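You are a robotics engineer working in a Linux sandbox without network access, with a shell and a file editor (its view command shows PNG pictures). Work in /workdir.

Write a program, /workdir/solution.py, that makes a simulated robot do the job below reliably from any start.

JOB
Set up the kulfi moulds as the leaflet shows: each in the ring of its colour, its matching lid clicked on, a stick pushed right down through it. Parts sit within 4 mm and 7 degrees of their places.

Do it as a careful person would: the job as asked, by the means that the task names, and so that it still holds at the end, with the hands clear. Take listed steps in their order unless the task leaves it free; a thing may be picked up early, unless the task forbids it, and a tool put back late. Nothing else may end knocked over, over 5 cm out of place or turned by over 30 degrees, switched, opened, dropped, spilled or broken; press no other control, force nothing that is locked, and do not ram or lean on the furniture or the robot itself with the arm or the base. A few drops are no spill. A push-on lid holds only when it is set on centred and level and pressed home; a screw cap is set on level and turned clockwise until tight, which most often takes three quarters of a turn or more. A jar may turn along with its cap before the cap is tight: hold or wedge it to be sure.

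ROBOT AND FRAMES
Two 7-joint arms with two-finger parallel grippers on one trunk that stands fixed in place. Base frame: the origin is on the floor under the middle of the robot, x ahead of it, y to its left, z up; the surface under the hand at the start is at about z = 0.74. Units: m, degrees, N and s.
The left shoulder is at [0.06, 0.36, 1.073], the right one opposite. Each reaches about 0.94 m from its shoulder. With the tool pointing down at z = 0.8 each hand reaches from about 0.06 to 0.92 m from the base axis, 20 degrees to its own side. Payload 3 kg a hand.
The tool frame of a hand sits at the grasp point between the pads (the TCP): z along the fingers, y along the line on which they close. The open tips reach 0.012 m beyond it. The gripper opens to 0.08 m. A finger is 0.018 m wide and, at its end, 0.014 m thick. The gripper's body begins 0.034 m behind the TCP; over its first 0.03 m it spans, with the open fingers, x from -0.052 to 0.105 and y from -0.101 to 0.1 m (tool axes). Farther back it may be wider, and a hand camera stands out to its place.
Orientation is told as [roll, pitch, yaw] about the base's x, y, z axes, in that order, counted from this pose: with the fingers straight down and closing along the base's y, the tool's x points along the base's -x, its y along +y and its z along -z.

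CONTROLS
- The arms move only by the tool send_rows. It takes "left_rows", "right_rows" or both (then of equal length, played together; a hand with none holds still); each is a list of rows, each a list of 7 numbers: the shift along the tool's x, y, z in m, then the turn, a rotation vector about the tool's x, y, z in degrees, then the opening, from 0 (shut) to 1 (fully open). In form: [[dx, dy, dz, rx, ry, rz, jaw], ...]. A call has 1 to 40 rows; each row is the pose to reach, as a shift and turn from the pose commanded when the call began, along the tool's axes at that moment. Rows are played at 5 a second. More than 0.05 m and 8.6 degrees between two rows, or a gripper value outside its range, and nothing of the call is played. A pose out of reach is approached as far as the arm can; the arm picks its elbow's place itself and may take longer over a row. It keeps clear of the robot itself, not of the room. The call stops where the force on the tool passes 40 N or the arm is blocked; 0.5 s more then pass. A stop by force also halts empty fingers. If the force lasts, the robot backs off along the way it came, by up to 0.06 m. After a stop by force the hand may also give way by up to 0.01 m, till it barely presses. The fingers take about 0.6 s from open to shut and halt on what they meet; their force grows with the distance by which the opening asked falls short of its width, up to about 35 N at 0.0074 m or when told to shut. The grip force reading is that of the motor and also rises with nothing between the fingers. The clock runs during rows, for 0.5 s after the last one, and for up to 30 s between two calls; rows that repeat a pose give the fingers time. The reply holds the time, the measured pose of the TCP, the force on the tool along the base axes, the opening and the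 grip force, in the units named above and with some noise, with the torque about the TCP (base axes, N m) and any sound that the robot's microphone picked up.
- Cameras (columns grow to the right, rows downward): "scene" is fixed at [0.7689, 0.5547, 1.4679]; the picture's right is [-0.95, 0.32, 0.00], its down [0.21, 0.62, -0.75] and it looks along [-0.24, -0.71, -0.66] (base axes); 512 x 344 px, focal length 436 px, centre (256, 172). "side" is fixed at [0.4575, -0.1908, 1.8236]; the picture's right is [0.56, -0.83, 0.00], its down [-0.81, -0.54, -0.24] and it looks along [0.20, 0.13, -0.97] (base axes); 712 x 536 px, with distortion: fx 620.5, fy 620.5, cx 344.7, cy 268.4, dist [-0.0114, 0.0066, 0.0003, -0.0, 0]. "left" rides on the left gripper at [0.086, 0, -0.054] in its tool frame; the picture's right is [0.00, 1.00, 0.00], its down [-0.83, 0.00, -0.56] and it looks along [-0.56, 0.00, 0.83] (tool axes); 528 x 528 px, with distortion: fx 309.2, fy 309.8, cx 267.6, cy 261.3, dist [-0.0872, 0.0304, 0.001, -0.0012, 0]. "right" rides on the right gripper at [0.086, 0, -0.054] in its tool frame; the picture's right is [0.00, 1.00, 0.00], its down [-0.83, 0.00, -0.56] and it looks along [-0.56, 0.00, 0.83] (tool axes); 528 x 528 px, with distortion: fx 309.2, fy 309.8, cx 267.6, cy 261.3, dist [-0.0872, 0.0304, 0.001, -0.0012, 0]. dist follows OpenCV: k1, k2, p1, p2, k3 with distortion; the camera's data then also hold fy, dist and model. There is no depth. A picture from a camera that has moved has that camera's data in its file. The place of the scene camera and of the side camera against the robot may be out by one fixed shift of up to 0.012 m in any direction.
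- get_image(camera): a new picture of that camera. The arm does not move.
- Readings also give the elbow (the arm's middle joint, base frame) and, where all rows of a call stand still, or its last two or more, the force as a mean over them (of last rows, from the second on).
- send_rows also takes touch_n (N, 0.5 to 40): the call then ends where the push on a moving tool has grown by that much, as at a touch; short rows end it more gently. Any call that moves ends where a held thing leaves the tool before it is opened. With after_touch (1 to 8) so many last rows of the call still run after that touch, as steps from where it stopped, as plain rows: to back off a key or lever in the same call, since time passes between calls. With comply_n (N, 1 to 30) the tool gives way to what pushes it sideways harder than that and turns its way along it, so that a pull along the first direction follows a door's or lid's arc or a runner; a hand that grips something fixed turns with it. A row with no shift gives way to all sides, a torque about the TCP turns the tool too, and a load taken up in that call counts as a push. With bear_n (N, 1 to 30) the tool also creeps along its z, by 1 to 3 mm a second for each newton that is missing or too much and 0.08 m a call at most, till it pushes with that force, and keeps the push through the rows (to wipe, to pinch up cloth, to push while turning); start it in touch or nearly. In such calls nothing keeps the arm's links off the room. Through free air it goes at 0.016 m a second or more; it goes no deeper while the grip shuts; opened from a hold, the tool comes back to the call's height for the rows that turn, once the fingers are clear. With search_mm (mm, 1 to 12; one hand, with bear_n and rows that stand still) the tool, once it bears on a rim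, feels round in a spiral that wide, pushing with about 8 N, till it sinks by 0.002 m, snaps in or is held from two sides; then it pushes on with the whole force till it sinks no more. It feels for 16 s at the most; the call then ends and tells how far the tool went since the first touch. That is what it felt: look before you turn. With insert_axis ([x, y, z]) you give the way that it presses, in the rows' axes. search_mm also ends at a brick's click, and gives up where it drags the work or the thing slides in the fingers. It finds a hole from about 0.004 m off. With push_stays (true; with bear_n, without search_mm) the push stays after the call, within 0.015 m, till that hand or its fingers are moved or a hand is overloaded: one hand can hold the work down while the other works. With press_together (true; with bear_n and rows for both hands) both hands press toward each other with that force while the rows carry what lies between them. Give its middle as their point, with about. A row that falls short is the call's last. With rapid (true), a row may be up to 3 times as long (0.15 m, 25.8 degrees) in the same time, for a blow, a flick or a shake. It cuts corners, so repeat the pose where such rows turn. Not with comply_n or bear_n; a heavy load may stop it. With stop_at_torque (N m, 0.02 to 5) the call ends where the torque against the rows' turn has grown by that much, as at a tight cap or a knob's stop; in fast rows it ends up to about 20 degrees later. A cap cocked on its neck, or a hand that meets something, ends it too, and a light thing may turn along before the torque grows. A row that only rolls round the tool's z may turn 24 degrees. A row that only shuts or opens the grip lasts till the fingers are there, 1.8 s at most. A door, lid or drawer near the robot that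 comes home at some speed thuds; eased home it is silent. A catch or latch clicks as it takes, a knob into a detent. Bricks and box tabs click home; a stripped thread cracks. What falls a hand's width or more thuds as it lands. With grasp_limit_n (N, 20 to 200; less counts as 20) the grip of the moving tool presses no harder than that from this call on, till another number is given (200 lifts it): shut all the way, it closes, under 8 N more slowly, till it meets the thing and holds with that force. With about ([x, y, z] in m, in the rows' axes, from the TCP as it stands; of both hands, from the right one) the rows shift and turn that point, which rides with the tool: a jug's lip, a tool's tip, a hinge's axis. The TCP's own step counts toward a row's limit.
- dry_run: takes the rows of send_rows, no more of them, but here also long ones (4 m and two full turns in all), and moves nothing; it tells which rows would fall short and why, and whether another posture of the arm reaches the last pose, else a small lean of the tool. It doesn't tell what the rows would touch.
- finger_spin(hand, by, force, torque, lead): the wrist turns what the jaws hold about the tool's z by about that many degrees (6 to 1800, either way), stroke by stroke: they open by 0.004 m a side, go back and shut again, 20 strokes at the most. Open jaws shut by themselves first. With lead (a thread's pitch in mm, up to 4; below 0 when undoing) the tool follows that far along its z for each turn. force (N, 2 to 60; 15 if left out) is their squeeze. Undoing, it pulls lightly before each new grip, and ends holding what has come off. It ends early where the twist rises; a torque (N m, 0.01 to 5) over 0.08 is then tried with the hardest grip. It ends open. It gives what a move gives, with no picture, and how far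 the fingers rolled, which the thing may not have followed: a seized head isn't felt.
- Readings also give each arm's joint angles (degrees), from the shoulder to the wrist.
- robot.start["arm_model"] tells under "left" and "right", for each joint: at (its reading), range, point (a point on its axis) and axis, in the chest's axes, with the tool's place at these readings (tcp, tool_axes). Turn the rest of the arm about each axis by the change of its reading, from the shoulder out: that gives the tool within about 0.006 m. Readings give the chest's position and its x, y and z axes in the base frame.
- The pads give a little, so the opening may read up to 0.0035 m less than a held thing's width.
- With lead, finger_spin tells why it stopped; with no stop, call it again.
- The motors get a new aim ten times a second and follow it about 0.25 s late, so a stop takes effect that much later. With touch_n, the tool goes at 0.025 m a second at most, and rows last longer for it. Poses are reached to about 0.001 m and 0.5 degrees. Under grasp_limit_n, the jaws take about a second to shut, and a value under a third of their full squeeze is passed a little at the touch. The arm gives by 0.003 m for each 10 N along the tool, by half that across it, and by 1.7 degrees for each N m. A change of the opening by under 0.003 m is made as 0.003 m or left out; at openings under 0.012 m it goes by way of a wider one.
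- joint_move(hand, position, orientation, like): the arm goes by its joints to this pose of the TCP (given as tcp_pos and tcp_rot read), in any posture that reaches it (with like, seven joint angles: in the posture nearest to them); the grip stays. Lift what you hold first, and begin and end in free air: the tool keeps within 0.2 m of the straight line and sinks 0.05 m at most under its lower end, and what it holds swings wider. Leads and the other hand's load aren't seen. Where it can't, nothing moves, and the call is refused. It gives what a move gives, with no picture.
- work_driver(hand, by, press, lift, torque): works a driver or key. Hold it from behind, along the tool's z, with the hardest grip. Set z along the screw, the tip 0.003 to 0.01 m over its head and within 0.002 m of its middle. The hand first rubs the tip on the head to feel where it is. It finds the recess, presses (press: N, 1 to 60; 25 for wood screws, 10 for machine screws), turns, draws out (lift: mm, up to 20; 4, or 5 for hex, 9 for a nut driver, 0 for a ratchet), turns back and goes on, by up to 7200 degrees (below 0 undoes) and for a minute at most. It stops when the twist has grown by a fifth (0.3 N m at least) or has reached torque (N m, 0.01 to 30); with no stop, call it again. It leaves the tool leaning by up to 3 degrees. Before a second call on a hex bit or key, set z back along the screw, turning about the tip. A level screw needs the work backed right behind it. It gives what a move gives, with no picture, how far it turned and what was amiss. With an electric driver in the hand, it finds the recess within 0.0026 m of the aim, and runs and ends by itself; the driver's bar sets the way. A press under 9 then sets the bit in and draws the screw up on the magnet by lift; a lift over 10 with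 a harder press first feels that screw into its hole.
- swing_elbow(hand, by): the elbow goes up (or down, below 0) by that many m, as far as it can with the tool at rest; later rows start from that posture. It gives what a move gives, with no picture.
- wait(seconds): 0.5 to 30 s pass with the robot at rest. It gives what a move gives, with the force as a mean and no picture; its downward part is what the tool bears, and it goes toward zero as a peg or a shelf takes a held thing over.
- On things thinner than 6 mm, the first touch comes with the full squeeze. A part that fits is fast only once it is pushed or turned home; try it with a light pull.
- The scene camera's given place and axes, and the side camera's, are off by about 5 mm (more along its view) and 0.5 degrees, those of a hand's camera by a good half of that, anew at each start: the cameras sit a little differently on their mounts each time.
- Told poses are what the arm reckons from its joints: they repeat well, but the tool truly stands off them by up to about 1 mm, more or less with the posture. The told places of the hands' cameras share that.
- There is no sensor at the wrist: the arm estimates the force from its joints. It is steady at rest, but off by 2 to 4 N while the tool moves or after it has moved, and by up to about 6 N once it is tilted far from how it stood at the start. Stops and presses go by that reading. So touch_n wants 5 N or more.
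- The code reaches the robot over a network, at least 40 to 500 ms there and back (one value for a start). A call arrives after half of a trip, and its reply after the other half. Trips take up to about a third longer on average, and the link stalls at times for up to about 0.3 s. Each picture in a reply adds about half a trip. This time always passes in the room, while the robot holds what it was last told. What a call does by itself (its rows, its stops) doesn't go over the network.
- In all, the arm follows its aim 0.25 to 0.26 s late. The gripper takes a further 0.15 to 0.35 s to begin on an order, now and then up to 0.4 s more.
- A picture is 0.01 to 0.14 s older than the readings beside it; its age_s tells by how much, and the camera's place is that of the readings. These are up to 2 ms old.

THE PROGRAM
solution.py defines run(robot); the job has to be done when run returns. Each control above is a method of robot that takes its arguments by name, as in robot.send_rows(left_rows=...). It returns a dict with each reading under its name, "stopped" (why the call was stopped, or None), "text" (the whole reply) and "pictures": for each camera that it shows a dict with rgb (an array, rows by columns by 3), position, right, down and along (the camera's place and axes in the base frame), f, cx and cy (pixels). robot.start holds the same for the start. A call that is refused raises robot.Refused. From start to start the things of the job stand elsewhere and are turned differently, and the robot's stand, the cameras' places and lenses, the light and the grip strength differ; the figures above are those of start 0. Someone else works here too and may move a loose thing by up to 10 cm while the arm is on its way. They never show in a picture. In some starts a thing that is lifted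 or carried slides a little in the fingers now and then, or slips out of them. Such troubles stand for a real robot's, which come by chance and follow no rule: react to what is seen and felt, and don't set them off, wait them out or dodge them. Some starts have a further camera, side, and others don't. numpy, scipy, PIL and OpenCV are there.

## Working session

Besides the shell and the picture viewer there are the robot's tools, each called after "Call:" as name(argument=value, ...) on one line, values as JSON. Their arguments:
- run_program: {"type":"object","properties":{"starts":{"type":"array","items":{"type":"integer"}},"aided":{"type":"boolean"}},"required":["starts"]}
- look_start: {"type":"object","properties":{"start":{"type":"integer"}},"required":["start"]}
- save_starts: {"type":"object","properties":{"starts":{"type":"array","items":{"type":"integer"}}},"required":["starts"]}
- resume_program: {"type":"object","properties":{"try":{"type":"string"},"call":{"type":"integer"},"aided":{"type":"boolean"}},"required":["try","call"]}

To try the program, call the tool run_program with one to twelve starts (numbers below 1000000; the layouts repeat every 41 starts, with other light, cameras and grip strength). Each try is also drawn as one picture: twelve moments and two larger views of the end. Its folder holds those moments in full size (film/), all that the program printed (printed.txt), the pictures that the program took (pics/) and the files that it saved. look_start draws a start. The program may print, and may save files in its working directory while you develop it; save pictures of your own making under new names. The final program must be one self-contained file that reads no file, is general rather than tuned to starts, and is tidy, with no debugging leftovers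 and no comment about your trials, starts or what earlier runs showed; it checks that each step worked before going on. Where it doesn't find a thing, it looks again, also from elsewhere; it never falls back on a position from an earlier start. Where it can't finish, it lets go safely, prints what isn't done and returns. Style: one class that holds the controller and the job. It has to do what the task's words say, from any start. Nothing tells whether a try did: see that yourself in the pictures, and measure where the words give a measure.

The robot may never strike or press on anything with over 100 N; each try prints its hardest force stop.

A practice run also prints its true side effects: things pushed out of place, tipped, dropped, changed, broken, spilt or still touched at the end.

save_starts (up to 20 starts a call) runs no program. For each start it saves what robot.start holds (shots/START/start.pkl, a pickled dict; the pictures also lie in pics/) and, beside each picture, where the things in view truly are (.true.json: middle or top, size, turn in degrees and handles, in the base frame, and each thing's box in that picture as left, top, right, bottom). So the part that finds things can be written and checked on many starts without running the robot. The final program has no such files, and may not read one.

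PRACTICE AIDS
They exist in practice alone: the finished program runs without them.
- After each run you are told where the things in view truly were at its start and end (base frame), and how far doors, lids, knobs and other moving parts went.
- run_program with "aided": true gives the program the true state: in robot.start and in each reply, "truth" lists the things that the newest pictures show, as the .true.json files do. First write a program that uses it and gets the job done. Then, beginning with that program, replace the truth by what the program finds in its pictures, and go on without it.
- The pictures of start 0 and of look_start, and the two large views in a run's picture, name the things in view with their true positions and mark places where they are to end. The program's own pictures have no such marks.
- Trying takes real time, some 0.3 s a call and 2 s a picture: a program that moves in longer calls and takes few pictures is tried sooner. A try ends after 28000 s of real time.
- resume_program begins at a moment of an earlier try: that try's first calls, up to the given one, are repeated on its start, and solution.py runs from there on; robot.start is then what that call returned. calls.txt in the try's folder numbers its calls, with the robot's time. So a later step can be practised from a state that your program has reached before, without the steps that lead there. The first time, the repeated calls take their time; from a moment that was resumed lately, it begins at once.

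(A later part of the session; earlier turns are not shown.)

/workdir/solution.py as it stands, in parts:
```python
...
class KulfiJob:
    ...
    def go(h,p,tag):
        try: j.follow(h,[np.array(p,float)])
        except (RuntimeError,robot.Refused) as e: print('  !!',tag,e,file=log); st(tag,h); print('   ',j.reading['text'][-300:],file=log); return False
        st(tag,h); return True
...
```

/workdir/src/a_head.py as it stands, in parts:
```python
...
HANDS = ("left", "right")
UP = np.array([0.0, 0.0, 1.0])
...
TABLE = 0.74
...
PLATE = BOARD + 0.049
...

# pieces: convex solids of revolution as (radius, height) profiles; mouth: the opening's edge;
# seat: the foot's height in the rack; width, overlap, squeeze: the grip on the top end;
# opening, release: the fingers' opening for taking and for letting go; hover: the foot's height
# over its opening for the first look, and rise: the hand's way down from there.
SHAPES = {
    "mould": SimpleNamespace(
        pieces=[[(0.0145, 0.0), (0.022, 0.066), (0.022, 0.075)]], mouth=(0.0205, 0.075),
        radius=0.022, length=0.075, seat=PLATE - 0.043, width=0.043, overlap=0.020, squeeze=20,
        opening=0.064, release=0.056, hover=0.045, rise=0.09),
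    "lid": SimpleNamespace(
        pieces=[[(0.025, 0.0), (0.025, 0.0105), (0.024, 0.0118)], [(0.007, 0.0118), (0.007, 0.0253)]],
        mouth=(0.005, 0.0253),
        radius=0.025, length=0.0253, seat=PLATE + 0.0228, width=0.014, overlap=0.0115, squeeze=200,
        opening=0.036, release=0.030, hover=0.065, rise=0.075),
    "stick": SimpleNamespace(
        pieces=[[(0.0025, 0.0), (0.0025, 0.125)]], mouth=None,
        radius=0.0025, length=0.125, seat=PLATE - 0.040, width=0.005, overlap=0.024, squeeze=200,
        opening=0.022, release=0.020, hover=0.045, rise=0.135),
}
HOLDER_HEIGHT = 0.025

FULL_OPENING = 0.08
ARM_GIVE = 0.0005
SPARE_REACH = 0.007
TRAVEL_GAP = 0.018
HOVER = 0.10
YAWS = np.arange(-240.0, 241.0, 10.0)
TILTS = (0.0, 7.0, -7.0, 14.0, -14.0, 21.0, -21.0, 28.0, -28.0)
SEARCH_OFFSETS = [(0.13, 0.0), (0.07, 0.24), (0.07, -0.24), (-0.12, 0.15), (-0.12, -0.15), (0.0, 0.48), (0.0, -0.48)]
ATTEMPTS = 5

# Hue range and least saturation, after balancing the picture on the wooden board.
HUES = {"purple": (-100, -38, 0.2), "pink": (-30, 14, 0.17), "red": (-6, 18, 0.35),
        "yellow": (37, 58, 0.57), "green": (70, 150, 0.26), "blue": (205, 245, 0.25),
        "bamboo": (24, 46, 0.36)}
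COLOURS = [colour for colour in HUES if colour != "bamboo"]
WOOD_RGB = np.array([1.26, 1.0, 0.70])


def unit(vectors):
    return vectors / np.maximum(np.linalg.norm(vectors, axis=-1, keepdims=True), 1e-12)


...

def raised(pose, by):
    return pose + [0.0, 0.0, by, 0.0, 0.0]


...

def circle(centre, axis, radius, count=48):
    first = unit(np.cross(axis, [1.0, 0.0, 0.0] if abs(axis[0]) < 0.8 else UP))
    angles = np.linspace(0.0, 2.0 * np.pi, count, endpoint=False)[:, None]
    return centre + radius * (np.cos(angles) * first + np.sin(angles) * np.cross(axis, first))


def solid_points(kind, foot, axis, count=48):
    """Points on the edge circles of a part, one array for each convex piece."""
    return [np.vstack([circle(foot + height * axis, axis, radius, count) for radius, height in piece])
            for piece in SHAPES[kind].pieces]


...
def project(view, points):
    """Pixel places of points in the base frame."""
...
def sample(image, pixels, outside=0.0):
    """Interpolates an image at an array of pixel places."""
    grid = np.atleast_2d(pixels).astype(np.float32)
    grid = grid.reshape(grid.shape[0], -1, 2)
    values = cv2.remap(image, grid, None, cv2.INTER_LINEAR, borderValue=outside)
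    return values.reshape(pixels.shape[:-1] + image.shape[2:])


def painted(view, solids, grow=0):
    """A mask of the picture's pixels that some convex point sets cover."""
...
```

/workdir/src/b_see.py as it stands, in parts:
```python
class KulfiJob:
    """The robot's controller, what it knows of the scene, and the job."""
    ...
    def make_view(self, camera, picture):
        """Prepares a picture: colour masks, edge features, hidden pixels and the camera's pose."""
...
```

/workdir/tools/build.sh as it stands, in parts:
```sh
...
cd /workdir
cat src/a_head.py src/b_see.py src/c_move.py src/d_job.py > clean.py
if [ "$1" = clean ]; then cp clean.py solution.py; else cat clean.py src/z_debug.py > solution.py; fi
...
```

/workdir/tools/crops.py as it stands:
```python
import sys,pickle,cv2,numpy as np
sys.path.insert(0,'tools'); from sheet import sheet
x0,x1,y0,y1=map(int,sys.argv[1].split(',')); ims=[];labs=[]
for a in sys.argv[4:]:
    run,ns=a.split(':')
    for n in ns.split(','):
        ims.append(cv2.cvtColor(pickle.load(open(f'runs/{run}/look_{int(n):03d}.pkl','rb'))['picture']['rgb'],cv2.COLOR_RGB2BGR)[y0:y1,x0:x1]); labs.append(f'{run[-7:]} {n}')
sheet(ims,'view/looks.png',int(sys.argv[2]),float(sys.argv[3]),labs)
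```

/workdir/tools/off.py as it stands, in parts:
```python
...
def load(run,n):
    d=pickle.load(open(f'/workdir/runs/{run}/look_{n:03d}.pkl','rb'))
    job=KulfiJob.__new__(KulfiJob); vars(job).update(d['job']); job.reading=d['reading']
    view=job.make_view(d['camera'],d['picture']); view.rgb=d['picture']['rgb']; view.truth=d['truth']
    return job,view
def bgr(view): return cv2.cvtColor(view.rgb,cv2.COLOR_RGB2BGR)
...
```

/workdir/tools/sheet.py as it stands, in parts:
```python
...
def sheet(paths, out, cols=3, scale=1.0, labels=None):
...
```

View /workdir/view/looks.png

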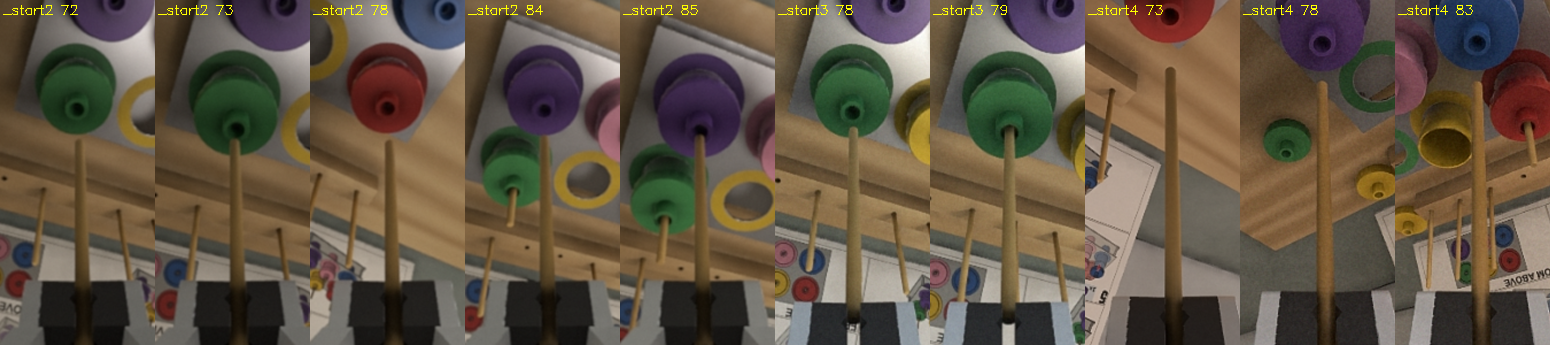

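```bash
cd /workdir; python3 tools/crops.py 228,308,335,475 10 1.9 007_start2:72,73,78,84,85 007_start3:78,79 007_start4:73,78,83
```

```text
(no output)
```

View /workdir/view/looks.png

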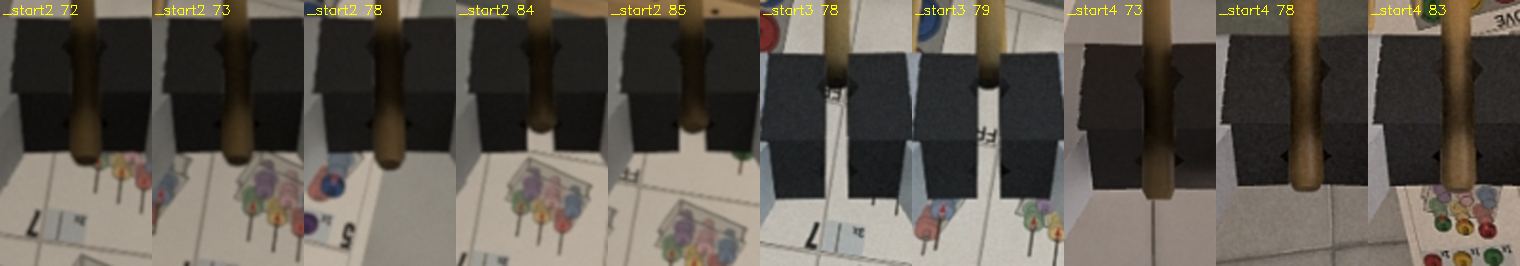

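```bash
cd /workdir; for r in 006_start0 007_start2 007_start3 007_start4; do echo == $r; grep -B8 "not found" runs/$r/printed.txt | grep -E " look |Setback" | head -5 | cut -c1-80; done; python3 - <<'E'
import pickle
for r,n in (('006_start0',13),('007_start2',19),('007_start3',43),('007_start4',14)):
    d=pickle.load(open(f'runs/{r}/look_{n:03d}.pkl','rb'))
    print(r,[ (t['name'],t['centre'],t['tilt'],t.get('turn')) for t in d['truth'] if t['tilt']>10])
print(d['truth'][0])
E
grep -h "stick" -A8 runs/007_start2/printed.txt | grep " foot " | awk '{for(i=1;i<=NF;i++) if($i=="w") print $(i+1), $(i+2)}' | sort | uniq -c | sort -rn | head -8
```

```text
== 006_start0
 110.3  look 25 right
 113.7  look 26 right
 117.8  look 27 right
 121.4  look 28 right
Setback with the green ring's mould: it was not found
== 007_start2
  75.9  look 18 left
  78.8  look 19 left
  81.9  look 20 left
  84.8  look 21 left
Setback with the yellow ring's mould: it was not found
== 007_start3
 206.8  look 42 left
 209.9  look 43 left
 212.8  look 44 left
 215.9  look 45 left
Setback with the blue ring's mould: it was not found
== 007_start4
  59.4  look 13 left
  62.4  look 14 left
  65.6  look 15 left
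  68.6  look 16 left
Setback with the green ring's mould: it was not found
006_start0 [('green mould', [0.65, 0.094, 0.768], 84, None)]
007_start2 [('yellow mould', [0.64, 0.172, 0.768], 84, None)]
007_start3 [('blue mould', [0.684, 0.088, 0.767], 84, None)]
007_start4 [('green mould', [0.678, 0.31, 0.768], 84, None)]
{'name': 'red mould', 'centre': [0.77, 0.186, 0.786], 'size': [0.044, 0.044, 0.075], 'yaw': -11.0, 'tilt': 0, 'foot_top_z': [0.749, 0.824]}
      4 0.0048 26.0
      4 0.0044 26.3
      3 0.0051 26.1
      3 0.0044 26.2
      3 0.0044 26.1
      2 0.0051 26.0
      2 0.0044 25.9
      2 0.0044 25.8
```

```bash
cd /workdir; python3 tools/crops.py 0,528,0,400 4 0.72 006_start0:13,14 007_start2:18,19 007_start3:42,43 007_start4:13,14
```

```text
(no output)
```

View /workdir/view/looks.png

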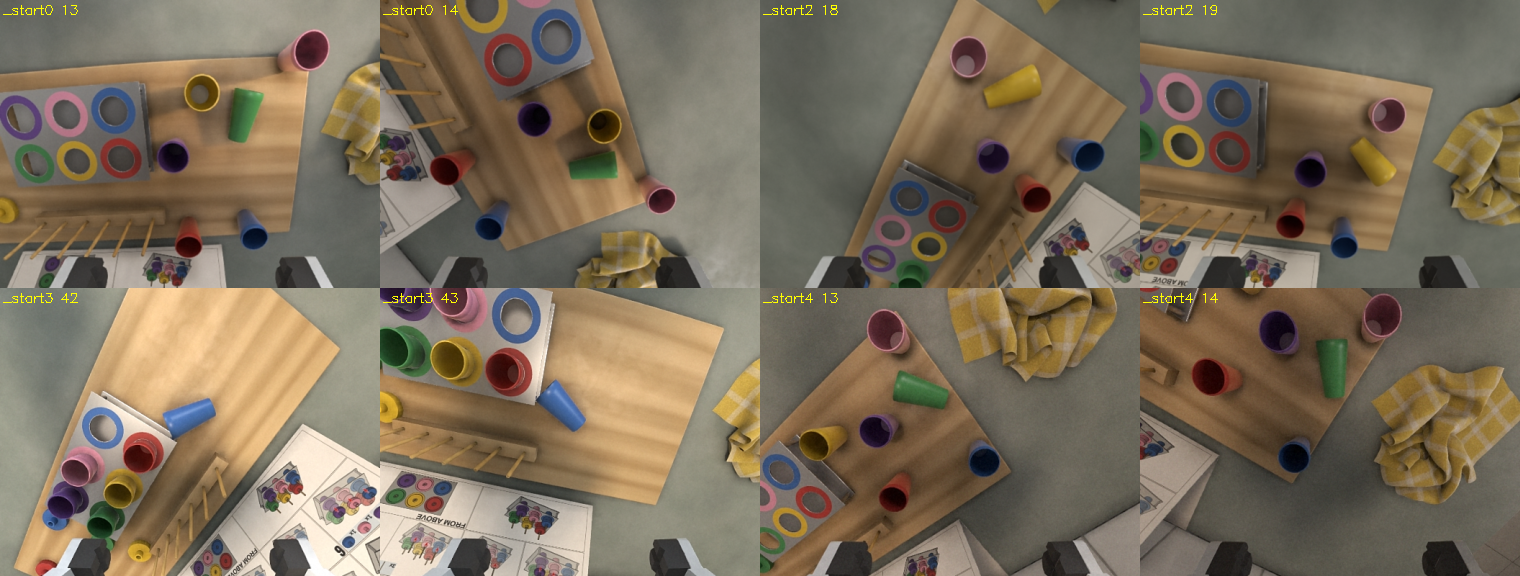

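```bash
cd /workdir; cp -r src src_v1; python3 - <<'E'
s=open('src/a_head.py').read()
old=s[s.index('# pieces: convex'):s.index('# Hue range')]
new='''# pieces: convex solids of revolution as (radius, height) profiles; mouth: the opening's edge;
# seat: the foot's height in the rack; hover: the foot's height over its opening for the first
# look, and rise: the hand's way down from there. A part is held by its top end, or by its base
# when it has fallen over. depths: how far the fingers may cover it from that end; width: its
# width there; opening, release: the fingers' opening for taking it and for letting go.
SHAPES = {
    "mould": SimpleNamespace(
        pieces=[[(0.0145, 0.0), (0.022, 0.066), (0.022, 0.075)]], mouth=(0.0205, 0.075),
        radius=0.022, length=0.075, seat=PLATE - 0.043, hover=0.045, rise=0.09, squeeze=20,
        top=SimpleNamespace(depths=[0.024], width=0.043, opening=0.064, release=0.056),
        base=SimpleNamespace(depths=[0.037, 0.027], width=0.035, opening=0.066, release=0.056)),
    "lid": SimpleNamespace(
        pieces=[[(0.025, 0.0), (0.025, 0.0105), (0.024, 0.0118)], [(0.007, 0.0118), (0.007, 0.0253)]],
        mouth=(0.005, 0.0253),
        radius=0.025, length=0.0253, seat=PLATE + 0.0228, hover=0.065, rise=0.075, squeeze=200,
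        top=SimpleNamespace(depths=[0.0115], width=0.014, opening=0.036, release=0.030),
        base=SimpleNamespace(depths=[0.009], width=0.049, opening=0.070, release=0.066)),
    "stick": SimpleNamespace(
        pieces=[[(0.0025, 0.0), (0.0025, 0.125)]], mouth=None,
        radius=0.0025, length=0.125, seat=PLATE - 0.040, hover=0.045, rise=0.135, squeeze=200,
        top=SimpleNamespace(depths=[0.027], width=0.005, opening=0.022, release=0.020),
        base=SimpleNamespace(depths=[0.07, 0.055, 0.04, 0.025], width=0.005, opening=0.026, release=0.022)),
}
HOLDER_HEIGHT = 0.025

FULL_OPENING = 0.08
FINGERTIP = 0.012
ARM_GIVE = 0.0005
SPARE_REACH = 0.007
TRAVEL_GAP = 0.018
HOVER, LOW_HOVER = 0.10, 0.04
MEETING_POINT = np.array([0.47, 0.0, 0.95])
YAWS = np.arange(-240.0, 241.0, 10.0)
TILTS = (0.0, 7.0, -7.0, 14.0, -14.0, 21.0, -21.0, 28.0, -28.0)
SEARCH_OFFSETS = [(x, y) for x in (0.12, -0.10) for y in (-0.5, -0.25, 0.0, 0.25, 0.5)]
HAND_OVER_COST, DETOUR_COST = 6.0, 12.0
MAX_SETBACKS = 7

'''
s=s.replace(old,new)
s=s.replace('''def unit(vectors):''','''def changed(thing, **fields):
    """A copy of a namespace with some fields replaced."""
    return SimpleNamespace(**{**vars(thing), **fields})


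def other_hand(hand):
    return HANDS[1 - HANDS.index(hand)]


def unit(vectors):''')
s=s.replace('''def raised(pose, by):
    return pose + [0.0, 0.0, by, 0.0, 0.0]
''','''def shifted(pose, vector):
    return pose + np.append(vector, [0.0, 0.0])


def bearing(vector):
    return np.degrees(np.arctan2(vector[1], vector[0]))
''')
s=s.replace('''def circle(centre''','''def pitch(axis):
    """The tilt at which a hand holds upright an axis that is given in its tool frame."""
    return (np.degrees(np.arctan2(-axis[0], -axis[2])) + 140.0) % 360.0 - 140.0


def middle(part):
    return part.foot + part.axis * SHAPES[part.kind].length / 2.0


def lowest(part):
    return np.vstack(solid_points(part.kind, part.foot, part.axis, 24))[:, 2].min()


def reversed_part(part):
    return changed(part, foot=2.0 * middle(part) - part.foot, axis=-part.axis)


def directions(count):
    """Unit vectors spread evenly over all directions."""
    heights, angles = np.linspace(1.0, -1.0, count), 2.39996 * np.arange(count)
    return np.column_stack([np.sqrt(1.0 - heights ** 2) * [np.cos(angles), np.sin(angles)][k] for k in (0, 1)]
                           + [heights])


def crosswise(axis):
    """Two unit vectors square to an axis and to each other."""
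    first = unit(np.cross(axis, [1.0, 0.0, 0.0] if abs(axis[0]) < 0.8 else UP))
    return np.array([first, np.cross(axis, first)])


def circle(centre''')
s=s.replace('''    first = unit(np.cross(axis, [1.0, 0.0, 0.0] if abs(axis[0]) < 0.8 else UP))
    angles = np.linspace(0.0, 2.0 * np.pi, count, endpoint=False)[:, None]
    return centre + radius * (np.cos(angles) * first + np.sin(angles) * np.cross(axis, first))
''','''    angles = np.linspace(0.0, 2.0 * np.pi, count, endpoint=False)
    return centre + radius * np.column_stack([np.cos(angles), np.sin(angles)]) @ crosswise(axis)
''')
open('src/a_head.py','w').write(s)
E
python3 - <<'E'
import pickle,numpy as np,cv2,glob
exec(open('/workdir/tools/off.py').read())
# colour statistics inside true outlines: how do the parts and the table look?
import collections
stats=collections.defaultdict(list)
for run in ['006_start0','007_start1','007_start2','007_start3','007_start4']:
    for n in range(1,11):
        job,view=load(run,n); cam=pickle.load(open(f'/workdir/runs/{run}/look_{n:03d}.pkl','rb'))['camera']
        image=cv2.GaussianBlur(view.rgb.astype(np.float32),(0,0),0.7)*job.balance[cam]
        h,s,v=cv2.split(cv2.cvtColor(image.astype(np.float32),cv2.COLOR_RGB2HSV)); h=(h+105)%360-105
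        for t in view.truth:
            w=t['name'].split()
            if w[0]=='bamboo': continue
            kind='lid' if w[-1]=='lid' else 'mould'
            foot=np.array(t['centre'])-UP*SHAPES[kind].length/2
            m=cv2.erode(painted(view,solid_points(kind,foot,UP)),np.ones((5,5)))*(1-view.hidden)>0
            if m.sum()>200: stats[w[0],kind].append((view.masks[w[0]][m].mean(),np.percentile(s[m],10),np.median(s[m]),np.median(h[m]),np.median(view.value[m]),run[-1],n))
        pts=np.array([[x,y,TABLE] for x in (0.42,0.46,0.5) for y in np.arange(-.4,.3,.05)]); px=project(view,pts); ok=sample(view.hidden,px,1.0)<0.1
        if ok.sum()>3: stats['table',''].append((sample(view.masks['green'],px[ok]).mean(),np.percentile(sample(s,px[ok]),95),np.median(sample(s,px[ok])),np.median(sample(h,px[ok])),np.median(sample(view.value,px[ok])),run[-1],n))
for k,v in sorted(stats.items()):
    v.sort(key=lambda r:r[0] if k[0]!='table' else -r[1])
    print(k,len(v),[tuple(np.round(r[:5],2).tolist())+r[5:] for r in v[:3]])
E
```

```text
('blue', 'lid') 27 [(0.3199999928474426, 0.23999999463558197, 0.4399999976158142, 33.029998779296875, 0.5899999737739563, '2', 8), (0.699999988079071, 0.20999999344348907, 0.5600000023841858, 218.97000122070312, 0.550000011920929, '0', 8), (0.8700000047683716, 0.10999999940395355, 0.5699999928474426, 219.52000427246094, 0.6299999952316284, '3', 3)]
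('blue', 'mould') 21 [(0.0, 0.07999999821186066, 0.11999999731779099, 11.100000381469727, 0.41999998688697815, '1', 9), (0.0, 0.9300000071525574, 0.9599999785423279, 1.399999976158142, 0.27000001072883606, '2', 1), (0.09000000357627869, 0.07999999821186066, 0.15000000596046448, 17.209999084472656, 0.44999998807907104, '2', 9)]
('green', 'lid') 35 [(0.14000000059604645, 0.20000000298023224, 0.23000000417232513, 119.16000366210938, 0.8899999856948853, '2', 5), (0.699999988079071, 0.41999998688697815, 0.44999998807907104, 104.52999877929688, 0.6000000238418579, '0', 2), (0.8700000047683716, 0.15000000596046448, 0.44999998807907104, 121.7699966430664, 0.49000000953674316, '2', 7)]
('green', 'mould') 18 [(0.1899999976158142, 0.18000000715255737, 0.4399999976158142, -84.94999694824219, 0.49000000953674316, '1', 1), (0.4099999964237213, 0.2199999988079071, 0.5400000214576721, 62.18000030517578, 0.41999998688697815, '4', 8), (0.6700000166893005, 0.41999998688697815, 0.5099999904632568, 86.93000030517578, 0.5199999809265137, '0', 2)]
('pink', 'mould') 13 [(0.49000000953674316, 0.27000001072883606, 0.5099999904632568, 6.630000114440918, 0.7200000286102295, '2', 1), (0.5, 0.38999998569488525, 0.4699999988079071, 7.460000038146973, 0.9800000190734863, '1', 10), (0.5699999928474426, 0.27000001072883606, 0.4699999988079071, 4.760000228881836, 1.149999976158142, '0', 1)]
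('purple', 'mould') 31 [(0.0, 0.28999999165534973, 0.3199999928474426, -2.630000114440918, 0.44999998807907104, '2', 3), (0.15000000596046448, 0.36000001430511475, 0.4000000059604645, -9.539999961853027, 0.47999998927116394, '4', 2), (0.2199999988079071, 0.30000001192092896, 0.4000000059604645, -21.43000030517578, 0.46000000834465027, '4', 1)]
('red', 'lid') 18 [(0.8399999737739563, 0.47999998927116394, 0.6800000071525574, 3.359999895095825, 0.8899999856948853, '3', 3), (0.8600000143051147, 0.6200000047683716, 0.7699999809265137, 7.429999828338623, 0.6899999976158142, '2', 6), (0.8799999952316284, 0.5600000023841858, 0.699999988079071, 3.4000000953674316, 0.9399999976158142, '2', 7)]
('red', 'mould') 37 [(0.14000000059604645, 0.4699999988079071, 0.6399999856948853, 22.5, 0.5199999809265137, '4', 7), (0.3100000023841858, 0.41999998688697815, 0.5600000023841858, 21.739999771118164, 0.5899999737739563, '1', 7), (0.4000000059604645, 0.6000000238418579, 0.6499999761581421, 18.81999969482422, 0.6499999761581421, '2', 7)]
('table', '') 23 [(0.0, 0.7300000190734863, 0.05999999865889549, 78.29000091552734, 0.9900000095367432, '3', 1), (0.0, 0.5799999833106995, 0.07000000029802322, 66.18000030517578, 0.9599999785423279, '3', 2), (0.0, 0.11999999731779099, 0.10000000149011612, 52.130001068115234, 1.2899999618530273, '0', 1)]
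('yellow', 'lid') 38 [(0.7599999904632568, 0.5, 0.7599999904632568, 41.43000030517578, 1.0399999618530273, '1', 6), (0.8600000143051147, 0.5299999713897705, 0.7699999809265137, 42.36000061035156, 1.0099999904632568, '4', 9), (0.8799999952316284, 0.550000011920929, 0.800000011920929, 43.31999969482422, 1.0299999713897705, '2', 8)]
('yellow', 'mould') 23 [(0.019999999552965164, 0.3799999952316284, 0.41999998688697815, 32.310001373291016, 1.2000000476837158, '4', 6), (0.10000000149011612, 0.6000000238418579, 0.6200000047683716, 35.459999084472656, 0.8999999761581421, '3', 10), (0.1599999964237213, 0.5400000214576721, 0.75, 35.5, 0.47999998927116394, '0', 6)]
```

```bash
cd /workdir; cat >> tools/off.py <<'E'
LAB={'purple':(200,0,140),'pink':(200,150,255),'red':(0,0,255),'yellow':(0,230,255),'green':(0,200,0),'blue':(255,100,0)}
def labels(view):
    im=np.zeros(view.hidden.shape+(3,),np.uint8)
    for c,col in LAB.items(): im[view.masks[c]>0]=col
    return im
def fmt(v,n=3): return np.round(np.asarray(v,float),n).tolist()
E
python3 - <<'E'
exec(open('/workdir/tools/off.py').read())
ims=[];ls=[];labs=[]
for run,n in (('007_start2',5),('007_start1',10),('007_start4',7),('007_start3',10),('006_start0',1)):
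    job,v=load(run,n); ims.append(bgr(v)[:400]); ls.append(labels(v)[:400]); labs.append(f'{run} {n}')
sheet(ims+ls,'view/looks.png',5,0.6,labs*2)
E
```

```text
(no output)
```

View /workdir/view/looks.png

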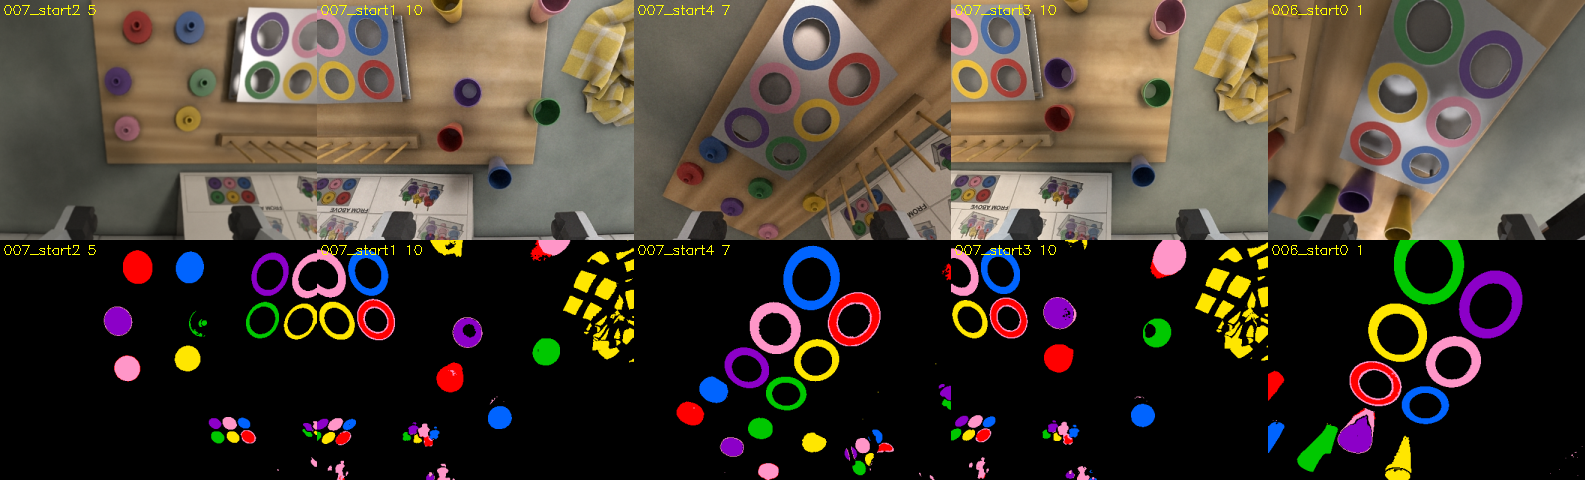

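```bash
cd /workdir; python3 - <<'E'
import pickle,glob
exec(open('/workdir/tools/off.py').read())
res=[]
for f in sorted(glob.glob('shots/*/start.pkl')):
    st=pickle.load(open(f,'rb'))
    job=KulfiJob(SimpleNamespace(start=st))
    for cam in HANDS:
        pic=st['pictures'][cam]; v=job.make_view(cam,pic)
        if cam not in job.balance: continue
        image=cv2.GaussianBlur(pic['rgb'].astype(np.float32),(0,0),0.7)*job.balance[cam]
        h,s,val=cv2.split(cv2.cvtColor(image.astype(np.float32),cv2.COLOR_RGB2HSV))
        near=cv2.dilate(((h>88)&(h<150)&(s>0.33)).astype(np.uint8),np.ones((9,9)))>0
        out=[]
        for lo,sm in ((70,.26),(88,.17),(95,.16),(100,.15)):
            m=cv2.morphologyEx(((h>lo)&(h<150)&(s>sm)&~near&(v.hidden==0)).astype(np.uint8),cv2.MORPH_OPEN,np.ones((3,3)))
            out.append(int(m.sum()))
        res.append((out,f.split('/')[1],cam))
res.sort(key=lambda r:-r[0][1])
for r in res[:8]: print(r)
print(len(res))
E
```

```text
([680, 817, 650, 619], '16', 'right')
([0, 200, 137, 58], '37', 'right')
([0, 195, 70, 9], '37', 'left')
([0, 193, 213, 211], '28', 'right')
([0, 189, 139, 30], '2', 'left')
([0, 172, 133, 43], '4', 'right')
([0, 167, 9, 0], '11', 'right')
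([0, 158, 117, 9], '33', 'right')
80
```

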